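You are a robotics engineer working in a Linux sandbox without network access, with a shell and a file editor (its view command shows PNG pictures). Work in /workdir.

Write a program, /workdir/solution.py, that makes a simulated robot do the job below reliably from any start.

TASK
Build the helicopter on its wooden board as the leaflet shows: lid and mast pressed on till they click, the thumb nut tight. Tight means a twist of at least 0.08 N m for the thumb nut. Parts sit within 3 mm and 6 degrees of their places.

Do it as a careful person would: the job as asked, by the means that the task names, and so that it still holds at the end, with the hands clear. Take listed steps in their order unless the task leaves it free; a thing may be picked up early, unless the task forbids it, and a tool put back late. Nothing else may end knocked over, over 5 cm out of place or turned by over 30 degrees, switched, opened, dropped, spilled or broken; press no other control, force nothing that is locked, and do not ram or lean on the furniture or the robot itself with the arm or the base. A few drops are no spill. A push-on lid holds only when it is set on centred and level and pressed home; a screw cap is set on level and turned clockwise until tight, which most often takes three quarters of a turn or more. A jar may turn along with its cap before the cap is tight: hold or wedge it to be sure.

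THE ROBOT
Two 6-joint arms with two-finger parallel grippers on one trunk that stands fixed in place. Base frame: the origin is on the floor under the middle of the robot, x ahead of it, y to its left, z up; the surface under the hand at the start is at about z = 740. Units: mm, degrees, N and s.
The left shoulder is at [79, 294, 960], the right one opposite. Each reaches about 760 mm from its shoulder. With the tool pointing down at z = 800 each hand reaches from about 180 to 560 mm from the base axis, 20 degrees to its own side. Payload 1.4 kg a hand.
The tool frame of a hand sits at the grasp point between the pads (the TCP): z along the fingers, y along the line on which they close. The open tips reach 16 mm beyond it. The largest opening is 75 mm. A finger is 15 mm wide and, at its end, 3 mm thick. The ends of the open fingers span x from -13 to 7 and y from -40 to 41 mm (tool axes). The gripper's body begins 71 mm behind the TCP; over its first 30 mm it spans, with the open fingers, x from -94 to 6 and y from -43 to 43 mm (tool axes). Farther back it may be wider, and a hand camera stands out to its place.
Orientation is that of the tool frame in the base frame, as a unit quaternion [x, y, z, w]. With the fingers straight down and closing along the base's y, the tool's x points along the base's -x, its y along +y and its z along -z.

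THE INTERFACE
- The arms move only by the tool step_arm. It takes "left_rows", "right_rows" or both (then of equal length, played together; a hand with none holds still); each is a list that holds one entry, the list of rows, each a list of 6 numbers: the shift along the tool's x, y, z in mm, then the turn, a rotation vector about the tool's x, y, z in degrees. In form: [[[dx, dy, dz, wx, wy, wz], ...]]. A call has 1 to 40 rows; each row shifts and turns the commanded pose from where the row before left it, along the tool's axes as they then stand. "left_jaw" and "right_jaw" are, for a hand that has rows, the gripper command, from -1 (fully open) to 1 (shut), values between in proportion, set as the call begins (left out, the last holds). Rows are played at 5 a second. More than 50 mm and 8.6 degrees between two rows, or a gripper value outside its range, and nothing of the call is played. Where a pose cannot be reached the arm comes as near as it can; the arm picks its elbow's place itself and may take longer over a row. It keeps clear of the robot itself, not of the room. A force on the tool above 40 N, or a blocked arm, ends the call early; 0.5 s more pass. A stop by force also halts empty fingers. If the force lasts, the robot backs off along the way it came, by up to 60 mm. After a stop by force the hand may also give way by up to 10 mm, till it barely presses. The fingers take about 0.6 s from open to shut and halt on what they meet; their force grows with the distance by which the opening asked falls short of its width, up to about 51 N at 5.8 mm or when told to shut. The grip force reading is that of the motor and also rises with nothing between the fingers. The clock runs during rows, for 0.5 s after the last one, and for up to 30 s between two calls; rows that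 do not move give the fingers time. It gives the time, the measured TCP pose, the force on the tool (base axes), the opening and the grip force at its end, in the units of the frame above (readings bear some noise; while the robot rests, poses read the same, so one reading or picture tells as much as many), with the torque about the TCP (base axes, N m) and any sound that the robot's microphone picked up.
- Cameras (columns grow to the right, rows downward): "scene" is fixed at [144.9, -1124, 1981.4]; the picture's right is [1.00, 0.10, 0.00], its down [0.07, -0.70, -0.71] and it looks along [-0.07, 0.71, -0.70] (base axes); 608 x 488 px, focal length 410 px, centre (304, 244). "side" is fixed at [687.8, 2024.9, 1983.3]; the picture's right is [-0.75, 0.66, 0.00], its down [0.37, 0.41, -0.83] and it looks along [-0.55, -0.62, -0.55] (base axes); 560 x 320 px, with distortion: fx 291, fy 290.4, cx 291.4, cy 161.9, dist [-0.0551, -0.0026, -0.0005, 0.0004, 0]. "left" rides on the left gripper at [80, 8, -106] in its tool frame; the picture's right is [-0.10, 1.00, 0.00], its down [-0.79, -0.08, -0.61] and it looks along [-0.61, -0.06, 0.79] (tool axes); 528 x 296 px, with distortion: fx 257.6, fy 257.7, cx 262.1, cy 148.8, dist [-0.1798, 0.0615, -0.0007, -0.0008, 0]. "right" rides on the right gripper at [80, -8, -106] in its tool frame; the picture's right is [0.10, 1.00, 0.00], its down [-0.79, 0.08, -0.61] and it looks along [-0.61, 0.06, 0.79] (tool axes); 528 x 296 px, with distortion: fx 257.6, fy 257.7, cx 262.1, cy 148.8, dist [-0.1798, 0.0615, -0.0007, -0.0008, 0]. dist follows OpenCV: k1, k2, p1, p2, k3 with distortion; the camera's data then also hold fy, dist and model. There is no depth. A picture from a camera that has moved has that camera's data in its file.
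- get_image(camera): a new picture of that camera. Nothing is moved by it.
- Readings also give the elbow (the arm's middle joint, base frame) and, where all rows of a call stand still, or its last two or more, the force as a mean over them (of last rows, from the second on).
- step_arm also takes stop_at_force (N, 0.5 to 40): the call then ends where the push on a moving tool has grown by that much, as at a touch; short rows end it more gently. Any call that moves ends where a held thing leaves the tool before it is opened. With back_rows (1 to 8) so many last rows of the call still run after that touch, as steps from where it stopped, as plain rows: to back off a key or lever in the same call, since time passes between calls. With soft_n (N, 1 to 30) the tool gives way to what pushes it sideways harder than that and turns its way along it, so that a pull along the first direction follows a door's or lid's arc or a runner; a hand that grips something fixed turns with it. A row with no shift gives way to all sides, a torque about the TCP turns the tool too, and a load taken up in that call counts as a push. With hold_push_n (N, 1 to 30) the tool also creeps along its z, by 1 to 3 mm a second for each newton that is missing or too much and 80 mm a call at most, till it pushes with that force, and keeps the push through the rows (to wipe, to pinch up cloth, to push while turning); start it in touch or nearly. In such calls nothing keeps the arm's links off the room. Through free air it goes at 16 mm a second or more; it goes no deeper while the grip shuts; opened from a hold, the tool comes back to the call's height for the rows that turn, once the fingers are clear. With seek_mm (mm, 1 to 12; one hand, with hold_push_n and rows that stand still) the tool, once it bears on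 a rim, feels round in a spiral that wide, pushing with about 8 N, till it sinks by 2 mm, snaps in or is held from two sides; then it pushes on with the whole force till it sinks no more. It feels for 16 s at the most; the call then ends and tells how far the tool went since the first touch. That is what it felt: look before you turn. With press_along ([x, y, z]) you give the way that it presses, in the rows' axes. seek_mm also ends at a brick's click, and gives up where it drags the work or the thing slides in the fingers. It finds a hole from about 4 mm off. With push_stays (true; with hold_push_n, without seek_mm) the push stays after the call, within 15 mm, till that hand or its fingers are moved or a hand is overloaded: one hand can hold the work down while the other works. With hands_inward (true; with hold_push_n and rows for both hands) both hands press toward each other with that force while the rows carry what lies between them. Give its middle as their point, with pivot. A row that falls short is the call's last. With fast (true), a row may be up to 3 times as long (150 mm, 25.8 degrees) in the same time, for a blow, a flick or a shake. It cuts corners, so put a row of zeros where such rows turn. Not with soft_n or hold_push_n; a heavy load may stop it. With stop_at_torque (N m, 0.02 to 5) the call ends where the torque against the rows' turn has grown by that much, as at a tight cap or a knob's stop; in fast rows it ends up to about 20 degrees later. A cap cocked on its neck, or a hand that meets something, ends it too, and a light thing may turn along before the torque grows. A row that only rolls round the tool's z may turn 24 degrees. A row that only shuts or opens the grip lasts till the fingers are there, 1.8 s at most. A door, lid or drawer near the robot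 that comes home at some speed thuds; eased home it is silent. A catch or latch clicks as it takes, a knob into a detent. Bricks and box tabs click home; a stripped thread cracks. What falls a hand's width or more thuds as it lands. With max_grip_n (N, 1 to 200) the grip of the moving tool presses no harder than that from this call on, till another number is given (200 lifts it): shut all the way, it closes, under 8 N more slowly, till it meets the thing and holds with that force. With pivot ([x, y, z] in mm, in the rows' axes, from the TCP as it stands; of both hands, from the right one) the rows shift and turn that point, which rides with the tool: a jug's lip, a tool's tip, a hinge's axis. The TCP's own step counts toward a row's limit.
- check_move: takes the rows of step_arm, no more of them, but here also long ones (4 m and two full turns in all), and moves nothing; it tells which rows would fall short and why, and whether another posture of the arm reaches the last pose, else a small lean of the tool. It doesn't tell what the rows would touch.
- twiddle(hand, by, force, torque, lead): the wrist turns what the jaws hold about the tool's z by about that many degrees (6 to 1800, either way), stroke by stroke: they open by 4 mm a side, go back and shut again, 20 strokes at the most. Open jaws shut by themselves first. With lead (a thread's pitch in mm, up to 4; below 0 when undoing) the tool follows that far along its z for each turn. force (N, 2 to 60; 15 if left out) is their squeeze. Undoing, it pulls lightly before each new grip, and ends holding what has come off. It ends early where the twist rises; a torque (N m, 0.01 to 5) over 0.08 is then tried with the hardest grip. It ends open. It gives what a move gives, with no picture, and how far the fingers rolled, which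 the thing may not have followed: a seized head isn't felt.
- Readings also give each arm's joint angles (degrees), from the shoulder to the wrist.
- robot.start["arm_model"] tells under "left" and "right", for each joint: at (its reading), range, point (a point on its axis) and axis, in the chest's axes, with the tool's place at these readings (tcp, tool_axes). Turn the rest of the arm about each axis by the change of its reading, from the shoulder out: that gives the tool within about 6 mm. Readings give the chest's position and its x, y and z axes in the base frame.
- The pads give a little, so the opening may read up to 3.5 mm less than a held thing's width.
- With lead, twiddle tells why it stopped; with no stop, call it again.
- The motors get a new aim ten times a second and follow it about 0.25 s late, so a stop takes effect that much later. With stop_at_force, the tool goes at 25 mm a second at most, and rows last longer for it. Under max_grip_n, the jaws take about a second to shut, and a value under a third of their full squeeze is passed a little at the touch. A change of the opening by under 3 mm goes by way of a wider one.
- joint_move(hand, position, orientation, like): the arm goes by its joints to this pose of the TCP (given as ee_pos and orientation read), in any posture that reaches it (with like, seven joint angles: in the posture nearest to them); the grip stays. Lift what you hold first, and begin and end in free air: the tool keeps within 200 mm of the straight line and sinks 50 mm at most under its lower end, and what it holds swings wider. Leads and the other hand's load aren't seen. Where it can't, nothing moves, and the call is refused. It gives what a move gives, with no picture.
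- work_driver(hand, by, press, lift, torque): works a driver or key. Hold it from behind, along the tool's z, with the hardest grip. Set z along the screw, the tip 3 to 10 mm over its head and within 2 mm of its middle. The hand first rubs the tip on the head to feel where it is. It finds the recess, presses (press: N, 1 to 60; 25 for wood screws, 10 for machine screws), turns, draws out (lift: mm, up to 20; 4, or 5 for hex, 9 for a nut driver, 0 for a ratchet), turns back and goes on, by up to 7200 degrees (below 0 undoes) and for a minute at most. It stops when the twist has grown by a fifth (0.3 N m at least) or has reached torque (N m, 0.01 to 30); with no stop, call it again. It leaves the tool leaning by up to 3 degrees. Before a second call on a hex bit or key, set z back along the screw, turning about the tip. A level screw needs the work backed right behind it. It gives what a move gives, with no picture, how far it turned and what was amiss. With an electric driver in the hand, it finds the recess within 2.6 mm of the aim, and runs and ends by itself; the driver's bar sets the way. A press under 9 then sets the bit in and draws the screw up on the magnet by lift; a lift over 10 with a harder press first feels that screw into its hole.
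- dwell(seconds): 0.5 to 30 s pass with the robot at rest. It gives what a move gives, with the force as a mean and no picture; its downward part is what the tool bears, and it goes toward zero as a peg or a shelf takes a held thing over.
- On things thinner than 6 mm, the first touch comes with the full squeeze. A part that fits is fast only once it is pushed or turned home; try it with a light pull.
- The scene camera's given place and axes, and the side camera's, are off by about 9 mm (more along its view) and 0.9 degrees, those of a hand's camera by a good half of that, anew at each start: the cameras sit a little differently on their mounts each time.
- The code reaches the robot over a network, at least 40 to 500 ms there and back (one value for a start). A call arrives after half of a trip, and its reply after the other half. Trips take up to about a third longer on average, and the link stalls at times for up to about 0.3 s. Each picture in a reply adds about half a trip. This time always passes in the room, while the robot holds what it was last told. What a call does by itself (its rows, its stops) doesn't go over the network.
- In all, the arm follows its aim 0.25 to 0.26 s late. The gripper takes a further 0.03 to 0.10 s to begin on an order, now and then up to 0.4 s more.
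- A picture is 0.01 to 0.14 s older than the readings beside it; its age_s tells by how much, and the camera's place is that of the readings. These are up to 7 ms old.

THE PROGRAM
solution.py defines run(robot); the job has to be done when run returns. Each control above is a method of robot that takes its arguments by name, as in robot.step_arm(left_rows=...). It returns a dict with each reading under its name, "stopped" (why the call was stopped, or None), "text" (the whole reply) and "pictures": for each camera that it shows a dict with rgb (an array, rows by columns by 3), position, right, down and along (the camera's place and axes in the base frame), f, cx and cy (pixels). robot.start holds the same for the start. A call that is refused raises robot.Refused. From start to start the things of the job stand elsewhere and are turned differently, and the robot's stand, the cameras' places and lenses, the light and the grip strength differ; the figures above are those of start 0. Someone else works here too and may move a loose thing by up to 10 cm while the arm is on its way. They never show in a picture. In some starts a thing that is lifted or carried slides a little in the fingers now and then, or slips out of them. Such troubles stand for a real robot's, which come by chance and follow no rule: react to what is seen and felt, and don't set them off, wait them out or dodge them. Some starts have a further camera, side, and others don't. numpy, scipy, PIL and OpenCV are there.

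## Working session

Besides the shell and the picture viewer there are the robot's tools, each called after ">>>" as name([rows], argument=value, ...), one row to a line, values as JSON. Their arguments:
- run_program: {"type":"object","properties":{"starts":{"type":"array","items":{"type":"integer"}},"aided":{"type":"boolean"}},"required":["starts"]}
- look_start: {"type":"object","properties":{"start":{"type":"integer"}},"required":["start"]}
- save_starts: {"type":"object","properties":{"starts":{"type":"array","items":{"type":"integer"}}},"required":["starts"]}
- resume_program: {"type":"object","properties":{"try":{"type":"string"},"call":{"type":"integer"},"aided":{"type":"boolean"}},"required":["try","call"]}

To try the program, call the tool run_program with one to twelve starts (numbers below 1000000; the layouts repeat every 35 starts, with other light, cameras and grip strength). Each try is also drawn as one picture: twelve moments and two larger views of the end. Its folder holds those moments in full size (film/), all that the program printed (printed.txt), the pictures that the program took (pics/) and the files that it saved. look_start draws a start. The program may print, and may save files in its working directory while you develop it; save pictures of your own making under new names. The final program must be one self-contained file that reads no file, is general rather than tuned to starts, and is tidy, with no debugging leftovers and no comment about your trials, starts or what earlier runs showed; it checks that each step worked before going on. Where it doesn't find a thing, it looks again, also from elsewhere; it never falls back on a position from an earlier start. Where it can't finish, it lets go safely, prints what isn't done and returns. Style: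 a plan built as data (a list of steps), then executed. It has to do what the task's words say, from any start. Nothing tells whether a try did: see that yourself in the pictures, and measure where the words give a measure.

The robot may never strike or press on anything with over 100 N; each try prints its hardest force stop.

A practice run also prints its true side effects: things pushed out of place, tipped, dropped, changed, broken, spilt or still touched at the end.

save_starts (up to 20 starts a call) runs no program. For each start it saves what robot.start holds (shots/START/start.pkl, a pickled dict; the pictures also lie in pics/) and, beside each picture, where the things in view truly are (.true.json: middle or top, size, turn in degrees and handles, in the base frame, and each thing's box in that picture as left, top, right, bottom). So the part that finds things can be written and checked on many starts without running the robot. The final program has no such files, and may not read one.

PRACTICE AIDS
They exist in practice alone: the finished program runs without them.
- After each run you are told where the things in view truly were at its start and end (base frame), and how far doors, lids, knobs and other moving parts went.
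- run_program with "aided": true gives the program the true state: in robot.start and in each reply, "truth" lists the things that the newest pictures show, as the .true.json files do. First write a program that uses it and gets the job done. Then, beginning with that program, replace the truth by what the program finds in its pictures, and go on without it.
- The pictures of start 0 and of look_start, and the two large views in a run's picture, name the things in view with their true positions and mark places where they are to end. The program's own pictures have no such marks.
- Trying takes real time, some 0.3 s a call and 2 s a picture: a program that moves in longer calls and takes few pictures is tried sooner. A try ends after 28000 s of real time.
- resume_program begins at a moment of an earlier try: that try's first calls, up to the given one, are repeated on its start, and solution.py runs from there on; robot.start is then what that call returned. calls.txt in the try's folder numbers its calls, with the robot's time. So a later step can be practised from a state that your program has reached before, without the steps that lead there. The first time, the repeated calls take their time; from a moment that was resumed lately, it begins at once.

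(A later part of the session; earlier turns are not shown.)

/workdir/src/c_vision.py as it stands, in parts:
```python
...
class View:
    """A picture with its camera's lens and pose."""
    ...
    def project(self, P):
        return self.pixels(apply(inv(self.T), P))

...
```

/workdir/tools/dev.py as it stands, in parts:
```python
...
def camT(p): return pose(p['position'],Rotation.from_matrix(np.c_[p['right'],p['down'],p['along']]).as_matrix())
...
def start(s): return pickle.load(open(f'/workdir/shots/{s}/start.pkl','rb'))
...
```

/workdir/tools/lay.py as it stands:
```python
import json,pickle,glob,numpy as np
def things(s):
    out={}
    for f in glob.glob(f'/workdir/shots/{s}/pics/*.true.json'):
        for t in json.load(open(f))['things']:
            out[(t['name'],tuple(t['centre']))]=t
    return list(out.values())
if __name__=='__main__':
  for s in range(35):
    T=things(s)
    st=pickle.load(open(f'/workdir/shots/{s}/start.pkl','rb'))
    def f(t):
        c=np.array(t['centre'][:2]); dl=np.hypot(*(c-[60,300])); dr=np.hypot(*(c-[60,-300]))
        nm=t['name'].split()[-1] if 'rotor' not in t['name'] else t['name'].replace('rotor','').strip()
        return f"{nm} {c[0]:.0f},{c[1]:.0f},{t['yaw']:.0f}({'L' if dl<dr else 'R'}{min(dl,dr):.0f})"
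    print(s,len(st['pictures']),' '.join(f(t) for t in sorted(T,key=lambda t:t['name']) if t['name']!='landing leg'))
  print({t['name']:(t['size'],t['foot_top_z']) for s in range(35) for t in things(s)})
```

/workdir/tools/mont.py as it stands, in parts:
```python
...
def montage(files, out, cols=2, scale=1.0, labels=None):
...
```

```bash
cd /workdir; python tools/lay.py | cut -c1-420; cat tmp/explore.py; ls start0/pics runs/004_start0/pics shots/0 shots/0/pics
```

```text
0 4 blue 518,-337,-90(R459) cell 418,363,-122(L364) cell 330,389,-79(L284) fuselage 368,200,150(L324) lid 316,274,-178(L257) holder 581,205,-78(L530) spacer 633,-110,-7(R604) spacer 314,-317,167(R255) red 589,-364,-98(R533) mast 437,-210,-104(R388) panel 421,-456,15(R393) nut 378,-350,-12(R322)
1 4 blue 591,-370,-86(R536) cell 610,15,66(L619) cell 287,84,86(L313) fuselage 261,255,176(L206) lid 418,312,174(L358) holder 470,170,-65(L430) spacer 244,-109,98(R265) spacer 218,-215,-36(R179) red 515,-352,-85(R458) mast 386,-249,57(R330) panel 300,-515,-17(R322) nut 454,-372,-178(R401)
2 4 blue 448,-450,-91(R416) cell 295,216,35(L250) cell 201,143,96(L211) fuselage 230,59,139(L295) lid 350,308,18(L290) holder 439,132,-91(L415) spacer 308,-408,-32(R270) spacer 368,-440,-72(R338) red 549,-429,-75(R506) mast 201,-529,-137(R269) panel 312,-519,98(R334) nut 517,-171,-109(R475)
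3 4 blue 514,-363,-87(R458) board 465,-20,-90(R492) cell 429,354,-84(L373) cell 310,33,15(L366) fuselage 289,126,121(L288) lid 422,209,9(L373) spacer 291,-39,-90(R349) spacer 278,-232,59(R228) red 589,-345,86(R531) mast 397,-235,-77(R343) panel 388,-425,134(R351) nut 316,-130,46(R307)
4 4 blue 533,-346,-108(R475) cell 377,378,75(L326) cell 620,170,67(L575) fuselage 380,156,-62(L351) lid 348,287,-132(L288) holder 538,278,-90(L479) spacer 450,128,-48(L426) spacer 400,-340,179(R342) red 636,-411,-93(R587) mast 405,-210,82(R357) panel 406,-503,8(R401) nut 703,-21,25(R701)
5 4 blue 473,-366,-83(R418) board 465,-70,-90(R466) cell 275,139,115(L269) cell 402,375,106(L350) fuselage 297,63,-93(L335) lid 379,189,-168(L338) spacer 372,-354,-19(R317) spacer 267,-63,26(R315) red 593,-405,-99(R543) mast 290,-176,29(R261) panel 352,-480,-50(R343) nut 344,-304,-57(R284)
6 4 blue 493,-458,102(R461) cell 319,300,-67(L259) cell 307,170,-21(L279) fuselage 301,-125,-93(R298) lid 300,46,-77(L349) holder 468,216,-101(L417) spacer 512,-259,8(R454) spacer 381,-326,-114(R322) red 579,-380,-88(R525) mast 393,-262,5(R335) panel 362,-472,-50(R348) nut 326,-328,58(R267)
7 4 blue 506,-405,-94(R458) board 415,-70,-90(R423) cell 574,16,-46(L587) cell 574,203,59(L523) fuselage 306,102,-44(L316) lid 313,384,-129(L267) spacer 232,-320,-35(R173) spacer 230,-134,85(R238) red 589,-250,-88(R531) mast 311,-240,-56(R258) panel 357,-456,122(R335) nut 280,-328,1(R222)
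8 4 blue 394,-306,95(R334) board 415,-20,-90(R452) cell 350,365,-45(L297) cell 508,396,-20(L458) fuselage 226,-141,0(R230) lid 258,405,66(L224) holder 538,215,-76(L485) spacer 346,168,8(L315) red 505,-334,-90(R446) mast 604,-349,96(R546) panel 287,-417,158(R255) nut 608,-79,78(R591)
9 4 blue 391,-479,-90(R376) board 365,-170,-90(R332) cell 231,-6,-128(R340) cell 334,22,171(L390) fuselage 191,152,-100(L198) lid 355,218,-154(L306) spacer 204,-77,-90(R265) spacer 194,-307,156(R134) red 488,-456,-101(R456) mast 193,-219,-87(R156) panel 283,-662,-162(R425) nut 226,-415,-119(R202)
10 4 blue 402,-466,-93(R380) board 365,-170,-90(R332) cell 201,154,97(L203) cell 264,64,148(L312) fuselage 302,-10,12(R378) lid 478,302,2(L418) spacer 311,-451,-94(R293) spacer 530,-282,-39(R470) red 480,-465,-90(R451) mast 197,-27,-125(R305) panel 258,-601,82(R360) nut 534,-502,-107(R515)
11 4 blue 459,-299,-98(R399) board 415,-20,-90(R452) cell 308,311,146(L248) cell 257,228,99(L210) fuselage 239,-134,-52(R244) lid 468,418,-69(L425) holder 549,249,-112(L492) spacer 573,-13,100(R588) red 575,-283,-96(R515) mast 368,-219,-5(R318) panel 259,-327,-7(R201) nut 357,-310,-179(R297)
12 4 blue 522,-522,-89(R513) board 515,-170,-90(R473) cell 755,33,98(L745) cell 680,152,-110(L637) fuselage 337,1,-17(L408) lid 586,275,-40(L527) spacer 388,-576,-129(R429) spacer 340,-275,42(R281) red 638,-491,-90(R609) mast 330,-200,-154(R288) panel 402,-409,96(R359) nut 692,-377,-86(R637)
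13 4 blue 507,-406,-79(R459) cell 432,238,-169(L377) cell 394,139,172(L371) fuselage 397,432,39(L362) lid 344,234,17(L292) holder 588,239,-65(L532) spacer 307,-142,-115(R293) spacer 401,-402,-166(R356) red 647,-242,95(R590) mast 365,-243,81(R310) panel 338,-528,160(R360) nut 335,-360,33(R281)
14 4 blue 392,-391,86(R344) cell 259,403,-26(L224) cell 182,221,-28(L145) fuselage 387,382,156(L337) lid 304,96,170(L318) holder 500,205,-96(L450) spacer 262,-239,17(R211) spacer 536,-430,57(R493) red 470,-381,-87(R418) mast 179,-185,30(R165) panel 285,-377,-38(R238) nut 213,44,130(L298)
15 4 blue 469,-435,89(R431) cell 290,-138,148(R281) cell 337,23,-151(L392) fuselage 568,294,-5(L508) lid 419,366,-129(L365) holder 516,148,-115(L481) spacer 290,-52,-14(R338) spacer 252,-453,97(R246) red 651,-431,-86(R605) mast 370,-319,-65(R311) panel 345,-431,-101(R314) nut 283,-298,-129(R223)
16 4 blue 451,-408,-103(R406) board 415,-70,-90(R423) cell 251,250,27(L197) cell 309,105,71(L316) fuselage 329,202,129(L286) lid 350,428,-30(L317) spacer 255,-31,-166(R332) spacer 230,-106,-178(R258) red 592,-367,-71(R536) mast 230,-220,93(R188) panel 276,-335,80(R219) nut 300,-218,-153(R254)
17 4 blue 477,-447,-101(R442) board 465,-120,-90(R443) cell 330,292,-15(L270) cell 556,238,142(L500) fuselage 304,100,162(L315) lid 286,2,27(L374) spacer 321,-343,36(R265) spacer 521,-265,159(R462) red 583,-454,-81(R545) mast 281,-101,-142(R297) panel 339,-493,-126(R339) nut 390,-331,51(R331)
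18 4 blue 586,-416,-78(R539) board 465,-120,-90(R443) cell 369,237,-161(L315) cell 395,103,42(L389) fuselage 317,132,-79(L307) lid 301,300,162(L241) spacer 280,-1,71(R371) spacer 285,-313,143(R225) red 698,-432,98(R652) mast 266,-183,-148(R237) panel 410,-427,174(R372) nut 499,-371,69(R445)
19 4 blue 419,-387,-92(R369) board 365,-70,-90(R382) cell 284,201,5(L245) cell 319,288,-94(L259) fuselage 189,-38,154(R292) lid 205,50,18(L289) spacer 181,-155,50(R189) spacer 235,-467,-104(R242) red 495,-401,-97(R447) mast 207,-255,-62(R154) panel 325,-393,97(R281) nut 216,-374,-134(R173)
20 4 blue 551,-484,-88(R524) cell 380,102,103(L376) cell 345,-39,-124(R386) fuselage 412,241,-143(L357) lid 379,39,108(L412) holder 573,120,-73(L544) spacer 484,-642,-131(R545) spacer 408,-353,145(R352) red 634,-495,-85(R606) mast 344,-264,-149(R286) panel 357,-549,4(R388) nut 789,-469,-118(R748)
21 4 blue 443,-332,-87(R384) board 415,-20,-90(R452) cell 331,176,85(L298) cell 305,230,140(L255) fuselage 283,388,97(L240) lid 254,150,-54(L245) holder 493,278,-120(L434) spacer 230,53,153(L300) red 519,-362,-88(R463) mast 231,-65,-124(R291) panel 328,-262,132(R271) nut 668,-361,48(R611)
22 4 blue 530,-416,-89(R484) cell 446,78,-6(L445) cell 275,-88,-176(R302) fuselage 382,92,-125(L383) lid 434,333,117(L375) holder 613,106,-97(L586) spacer 342,-437,0(R314) spacer 300,-268,-63(R242) red 604,-440,-98(R562) mast 420,-540,-38(R433) panel 420,-367,10(R366) nut 285,-492,-47(R296)
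23 4 blue 538,-391,-94(R487) cell 378,247,174(L322) cell 480,265,-172(L421) fuselage 550,344,-15(L492) lid 382,150,-155(L355) holder 557,148,-85(L520) spacer 301,85,-55(L323) spacer 470,-383,33(R418) red 623,-164,-89(R579) mast 281,-418,-35(R251) panel 419,-485,-156(R404) nut 663,-389,57(R610)
24 4 blue 516,-437,-92(R476) board 465,-120,-90(R443) cell 588,57,121(L581) cell 357,282,90(L298) fuselage 323,149,100(L303) lid 489,269,6(L430) spacer 654,-60,-153(R641) spacer 320,-140,71(R305) red 577,-406,-92(R528) mast 377,-354,-80(R322) panel 417,-471,177(R396) nut 719,-337,16(R660)
25 4 blue 479,-353,-88(R422) board 415,-20,-90(R452) cell 443,473,21(L420) cell 308,301,-107(L248) fuselage 381,142,2(L358) lid 323,410,-61(L285) spacer 201,97,22(L247) spacer 293,-185,57(R260) red 537,-384,91(R484) mast 378,-210,-99(R330) panel 342,-370,47(R291) nut 269,-113,-24(R280)
26 4 blue 529,-308,-94(R469) board 465,30,-90(L487) cell 450,346,-49(L393) cell 497,187,14(L451) fuselage 315,345,-40(L259) lid 372,206,70(L326) spacer 385,-147,-62(R359) spacer 417,-269,157(R358) red 611,-262,89(R552) mast 258,4,-44(L356) panel 354,-369,161(R302) nut 454,-129,109(R430)
27 4 blue 445,-347,-87(R388) board 415,-20,-90(R452) cell 290,371,-36(L241) cell 528,369,64(L473) fuselage 255,109,104(L273) lid 294,224,176(L246) spacer 320,-244,-176(R266) spacer 310,-291,43(R250) red 507,-313,-90(R447) mast 238,-48,162(R309) panel 326,-490,165(R327) nut 382,-183,-47(R343)
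28 4 blue 429,-513,-91(R426) cell 404,223,-156(L353) cell 260,-299,43(R200) fuselage 352,54,33(L382) lid 273,147,-76(L262) holder 538,128,-69(L508) spacer 253,-481,-101(R265) spacer 613,-508,-39(R591) red 518,-487,-87(R495) mast 351,-436,9(R321) panel 336,-627,-94(R428) nut 244,-369,101(R197)
29 4 blue 568,-313,-87(R508) board 515,30,-90(L529) cell 388,346,-176(L331) cell 415,268,-85(L356) fuselage 348,-53,171(R379) lid 455,192,-175(L409) spacer 325,41,-176(L371) spacer 336,-153,-177(R313) red 647,-260,-92(R588) mast 417,-140,-67(R391) panel 466,-382,8(R414) nut 296,-250,42(R241)
30 4 blue 500,-328,-75(R441) cell 394,293,57(L334) cell 392,164,-6(L359) fuselage 309,337,78(L252) lid 311,229,35(L261) holder 587,231,-107(L531) spacer 321,-332,-162(R263) spacer 384,-230,96(R331) red 619,-316,-79(R559) mast 297,85,-93(L320) panel 359,-473,153(R345) nut 634,-64,119(R621)
31 4 blue 446,-362,-96(R391) cell 302,302,126(L242) cell 326,237,-50(L273) fuselage 470,462,-129(L441) lid 282,409,-49(L247) holder 517,260,-105(L459) spacer 595,-214,-60(R542) spacer 406,-166,140(R371) red 530,-361,-93(R474) mast 253,-99,-164(R279) panel 315,-322,-9(R256) nut 323,-164,-6(R296)
32 4 blue 449,-500,-164(R437) cell 309,121,-68(L307) cell 457,344,-129(L399) fuselage 395,160,35(L363) lid 396,270,133(L337) holder 587,220,-92(L533) spacer 469,-205,94(R420) spacer 322,-113,-168(R322) red 634,-320,-90(R574) mast 342,-20,29(R397) panel 460,-307,-157(R400) nut 572,-212,-23(R520)
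33 4 blue 525,-451,-99(R489) cell 591,-23,72(R599) cell 380,1,121(L438) fuselage 306,53,57(L349) lid 526,263,-107(L467) holder 510,78,-83(L502) spacer 281,-299,147(R221) spacer 351,-454,131(R329) red 429,-447,-98(R397) mast 292,-186,-102(R258) panel 304,-577,60(R369) nut 325,-361,42(R272)
34 4 blue 460,-315,-90(R400) board 415,-20,-90(R452) cell 310,378,67(L262) cell 386,197,142(L342) fuselage 291,228,145(L242) lid 516,433,-101(L475) holder 554,277,-87(L495) spacer 337,-373,-61(R286) red 521,-348,-88(R463) mast 281,-251,-53(R226) panel 360,-468,-33(R344) nut 582,-222,-165(R528)
{'fuselage': ([56.0, 46.0, 44.0], [740.0, 784.0]), 'flight cell': ([19.0, 32.0, 50.0], [740.0, 790.0]), 'landing leg': ([103.0, 16.0, 98.0], [740.0, 838.0]), 'red rotor': ([300.0, 34.0, 16.0], [740.0, 756.0]), 'mast spacer': ([20.0, 20.0, 16.0], [740.0, 756.0]), 'blue rotor': ([300.0, 34.0, 16.0], [740.0, 756.0]), 'solar panel': ([90.0, 90.0, 16.0], [740.0, 756.0]), 'fuselage lid': ([56.0, 46.0, 35.0], [740.0, 775.0]
import pickle
def run(robot):
    st=robot.start
    rd=lambda r,h: pose(r[h+'_ee_pos'],Rotation.from_quat(r[h+'_orientation']).as_matrix())
    cmd={h:rd(st,h) for h in ('left','right')}
    B=np.array([t['centre'] for t in st['truth'] if t['name']=='build board'][0])
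    log=[]
    def go(h,T,name=None,pic=None,mm=40,**kw):
        r=robot.step_arm(**{h+'_rows':[rows_along([cmd[h],T],mm)]},**kw)
        cmd[h]=T; r.pop('truth',None)
        if r['stopped']: print(name,h,np.round(T[:3,3]),r[h+'_ee_pos'],r['stopped'])
        if name: log.append(dict(h=h,name=name,cmd=T,r=r,p=robot.get_image(camera=pic)['pictures'][pic] if pic else None,pic=pic))
        return r
    def tool(p,yaw,tilt): return pose(p,turn((0,0,yaw))@turn((0,-tilt,0))@DOWN)
    go('left',tool([250,450,980],30,0))
    az=np.degrees(np.arctan2(B[1]+300,B[0]-60)); d=turn((0,0,az))
    T0=tool(B+[0,0,85]-d[:,0]*0,az,10)
    go('right',shifted(T0,(0,0,100))); go('right',T0)
    for i in range(8): go('right',T0,'zero')
    seq=np.r_[np.arange(0,4,.8),np.arange(4,-4,-.8),np.arange(-4,.1,.8)]
    for ax,nm in ((1,'lat'),(0,'rad'),(2,'ver')):
        for k,s in enumerate(seq): go('right',shifted(T0,d[:,ax]*s),nm,'right' if ax==1 or k%2==0 else None)
    T1=tool(B+[-75,-10,30],az,10)
    go('right',shifted(T1,(0,0,60)),right_jaw=1)
    go('right',T1,'above')
    r=go('right',shifted(T1,(0,0,-45)),'touch',mm=3,stop_at_force=6); print(r['text'])
    cmd['right']=T2=rd(r,'right')
    go('right',T2,'rest'); go('right',shifted(T2,(0,0,10)),'up');
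    for z in (5,2,0,-2,-4,-6,-9,-12,-16,-20,-25,-30,-20,-10,0,10): 
        r=go('right',shifted(T2,(0,0,z)),'press','right' if z in (0,-12,-30) else None)
        if r['stopped']: cmd['right']=rd(r,'right')
    go('right',T2)
    r=robot.step_arm(right_rows=[[[0]*6]*10],hold_push_n=15); print(r['text']); r.pop('truth'); log.append(dict(h='right',name='hold',cmd=T2,r=r))
    cmd['right']=T3=rd(r,'right')
    go('right',T3,'rest'); go('right',shifted(T3,(0,0,15)),'up')
    go('right',tool([330,-100,960],0,0),right_jaw=-0.2)
    go('left',tool([330,130,990],-30,20)); go('left',tool([330,-15,1000],-70,50))
    for yaw,tilt in ((-45,0),(0,0),(45,0),(90,0),(130,0),(90,60),(20,40)):
        go('right',tool([350,-130,960],yaw,tilt),'side','left')
    go('right',tool([300,-300,960],0,0))
    pickle.dump(dict(log=log,B=B,start=st),open('log.pkl','wb'))
runs/004_start0/pics:
000_left.json
000_left.png
000_right.json
000_right.png
000_scene.json
000_scene.png
000_side.json
000_side.png
002_right.json
002_right.png
005_right.json
005_right.png
007_right.json
007_right.png
009_right.json
009_right.png
012_right.json
012_right.png
014_right.json
014_right.png
018_left.json
018_left.png
021_left.json
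021_left.png
023_left.json
023_left.png
025_left.json
025_left.png
028_left.json
028_left.png
030_left.json
030_left.png

shots/0:
pics
start.pkl

shots/0/pics:
000_left.json
000_left.png
000_left.true.json
000_right.json
000_right.png
000_right.true.json
000_scene.json
000_scene.png
000_scene.true.json
000_side.json
000_side.png
000_side.true.json

start0/pics:
000_left.json
000_left.png
000_right.json
000_right.png
000_scene.json
000_scene.png
000_side.json
000_side.png
```

View /workdir/start0/pics/000_scene.png

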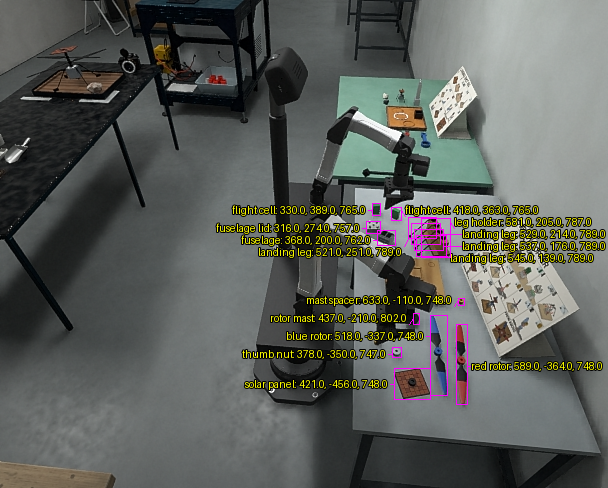

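```bash
cd /workdir && cat tools/mont.py; python - <<'E'
import cv2,glob
import numpy as np
fs=sorted(glob.glob('runs/004_start0/pics/0[0-3][1-9]_*.png')+glob.glob('runs/004_start0/pics/030_*.png'))
print(fs)
ims=[cv2.imread(f) for f in fs]
rows=[np.hstack(ims[i:i+3]) for i in range(0,12,3)]
cv2.imwrite('tmp/m.png',np.vstack(rows))
E
```

```text
import sys, cv2, numpy as np
def montage(files, out, cols=2, scale=1.0, labels=None):
    ims=[]
    for i,f in enumerate(files):
        im=cv2.imread(f) if isinstance(f,str) else f
        im=cv2.resize(im,None,fx=scale,fy=scale,interpolation=cv2.INTER_CUBIC if scale>1 else cv2.INTER_AREA)
        lab = labels[i] if labels else (f.split('/')[-1] if isinstance(f,str) else str(i))
        cv2.putText(im,lab,(4,14),0,0.45,(0,255,255),1)
        ims.append(im)
    h=max(i.shape[0] for i in ims); w=max(i.shape[1] for i in ims)
    rows=(len(ims)+cols-1)//cols
    M=np.zeros((rows*h,cols*w,3),np.uint8)
    for k,im in enumerate(ims):
        r,c=divmod(k,cols); M[r*h:r*h+im.shape[0],c*w:c*w+im.shape[1]]=im
    cv2.imwrite(out,M)
if __name__=='__main__':
    montage(sys.argv[4:],sys.argv[1],int(sys.argv[2]),float(sys.argv[3]))
['runs/004_start0/pics/002_right.png', 'runs/004_start0/pics/005_right.png', 'runs/004_start0/pics/007_right.png', 'runs/004_start0/pics/009_right.png', 'runs/004_start0/pics/012_right.png', 'runs/004_start0/pics/014_right.png', 'runs/004_start0/pics/018_left.png', 'runs/004_start0/pics/021_left.png', 'runs/004_start0/pics/023_left.png', 'runs/004_start0/pics/025_left.png', 'runs/004_start0/pics/028_left.png', 'runs/004_start0/pics/030_left.png']
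```

View /workdir/tmp/m.png

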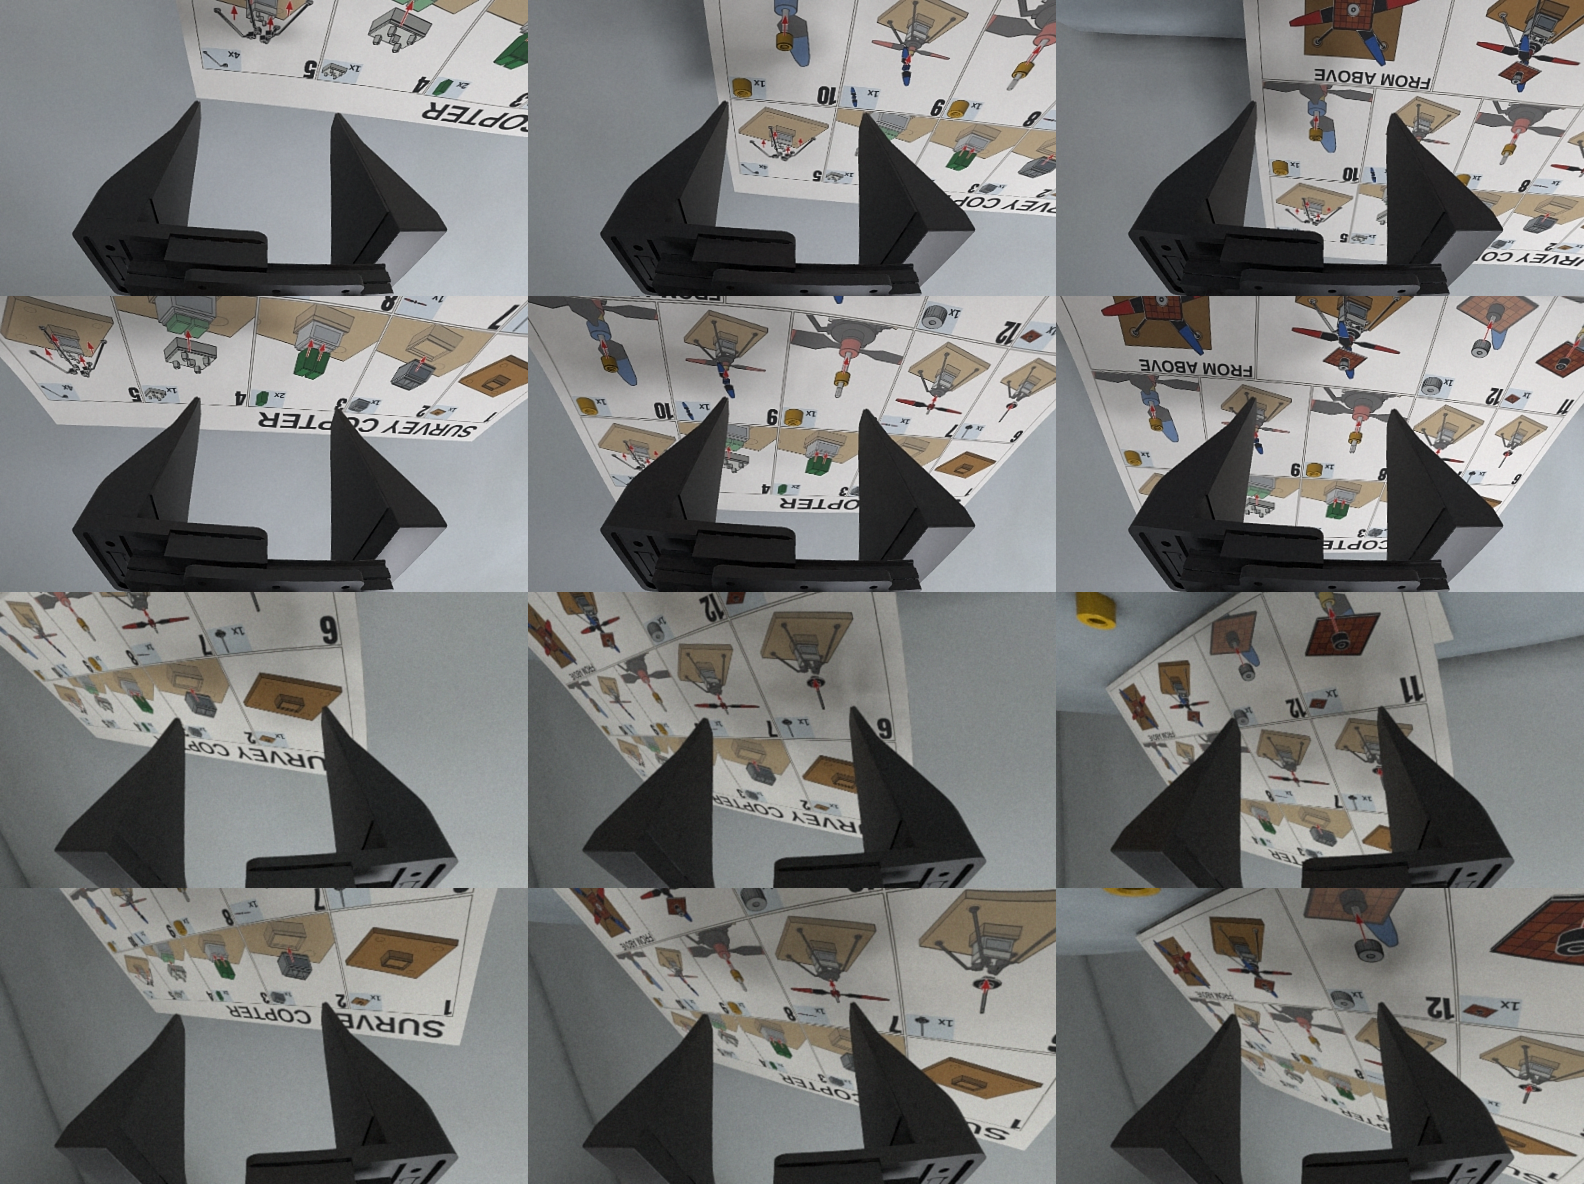

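```bash
cd /workdir && python - <<'E'
import cv2,json
import numpy as np
ims=[]
for n,box in (('007_right',(230,0,528,110)),('014_right',(0,0,340,110)),('023_left',(50,70,190,200)),('030_left',(80,20,230,140))):
    im=cv2.imread(f'runs/004_start0/pics/{n}.png')
    x0,y0,x1,y1=box
    c=im[y0:y1,x0:x1][::-1,::-1]
    s=min(1400/c.shape[1],420/c.shape[0])
    c=cv2.resize(c,None,fx=s,fy=s,interpolation=cv2.INTER_CUBIC)
    c=(255*(c/255)**0.7).astype(np.uint8)
    ims.append(c)
import sys; sys.path.insert(0,'tools')
from mont import montage
montage([ims[0],ims[1],np.hstack([ims[2][:420],ims[3][:420]])],'tmp/m.png',1)
E
```

```text
(no output)
```

View /workdir/tmp/m.png

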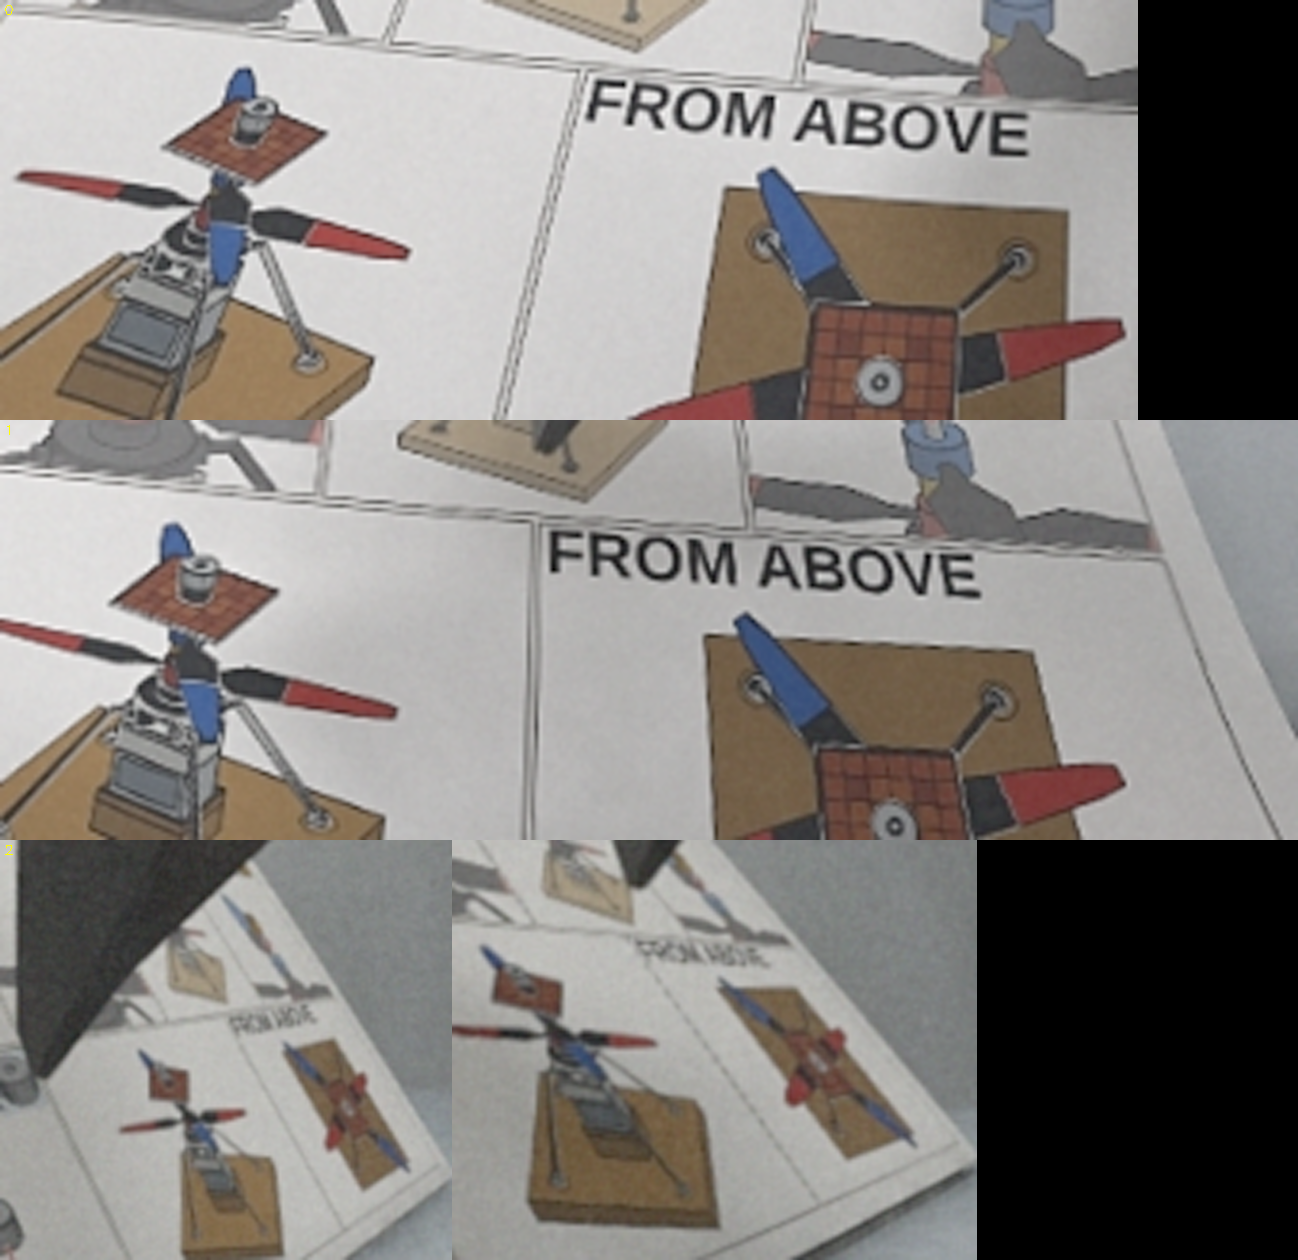

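```bash
cd /workdir && python - <<'E'
import cv2,json
import numpy as np
def go(n,box,s,pts,oy=0):
    j=json.load(open(f'runs/004_start0/pics/{n}.json'))
    K=np.array([[j['f'],0,j['cx']-.5],[0,j.get('fy',j['f']),j['cy']-.5],[0,0,1]]); d=np.array(j['dist'])
    x0,y0,x1,y1=box
    P={k:np.array([x1-1-((u+.5)/s-.5), y1-1-((v-oy+.5)/s-.5)]) for k,(u,v) in pts.items()}
    U={k:np.r_[cv2.undistortPoints(p.reshape(1,1,2),K,d)[0,0],1] for k,p in P.items()}
    BL=np.cross(np.cross(U['TL'],U['L']),np.cross(U['TR'],U['C'])); BR=np.cross(np.cross(U['TR'],U['R']),np.cross(U['TL'],U['C']))
    src=np.array([U['TL'][:2],U['TR'][:2],BR[:2]/BR[2],BL[:2]/BL[2]],np.float32)
    H=cv2.getPerspectiveTransform(src,np.array([(-110,110),(110,110),(110,-110),(-110,-110)],np.float32))
    for k in U:
        p=H@U[k]; p=p[:2]/p[2]; print(k,p.round(1),np.hypot(*p).round(1),np.degrees(np.arctan2(p[1],p[0])).round(1))
go('007_right',(230,0,528,110),420/110,dict(TL=(725,188),TR=(1069,211),C=(881,382),L=(693,390),R=(1066,415),red=(1124,327),blue=(766,170),f1=(767,243),f2=(1018,259)))
go('014_right',(0,0,340,110),420/110,dict(TL=(705,634),TR=(1032,652),C=(895,826),L=(717,838),R=(1080,838),red=(1122,775),blue=(742,617),f1=(757,686),f2=(999,701)),420)
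E
```

```text
TL [-110.  110.] 155.6 135.0
TR [110. 110.] 155.6 45.0
C [ 0. -0.] 0.0 -67.7
L [-110.   -13.2] 110.8 -173.2
R [110.  -13.7] 110.9 -7.1
red [144.9  38.7] 150.0 15.0
blue [-85.5 124. ] 150.6 124.6
f1 [-78.2  77.5] 110.1 135.3
f2 [78.4 77.9] 110.6 44.8
TL [-110.  110.] 155.6 135.0
TR [110. 110.] 155.6 45.0
C [ 0. -0.] 0.0 -86.9
L [-110.   -13.7] 110.8 -172.9
R [110.    2.3] 110.0 1.2
red [145.9  39.5] 151.2 15.1
blue [-84.3 122.7] 148.9 124.5
f1 [-78.2  78.6] 110.8 134.9
f2 [80.5 77.7] 111.8 44.0
```

```bash
cd /workdir
python - <<'E'
import sys; sys.path.insert(0,'tools')
from dev import *
ims=[];labs=[]
for s in (1,2,4,7,9,10,12,14,19,20,23,24,28,29,33):
    p=start(s)['pictures']['scene']; v=View(p,camT(p))
    xs,ys=np.meshgrid(np.arange(1100,50,-3.),np.arange(650,-850,-3.),indexing='ij')
    uv=v.project(np.stack([xs,ys,np.full_like(xs,740)],-1)).astype(np.float32)
    im=cv2.remap(v.rgb[:,:,::-1].astype(np.uint8),uv,None,cv2.INTER_CUBIC)
    ims.append(im);labs.append(str(s))
montage(ims,'tmp/m.png',3,1,labs)
E
```

```text
(no output)
```

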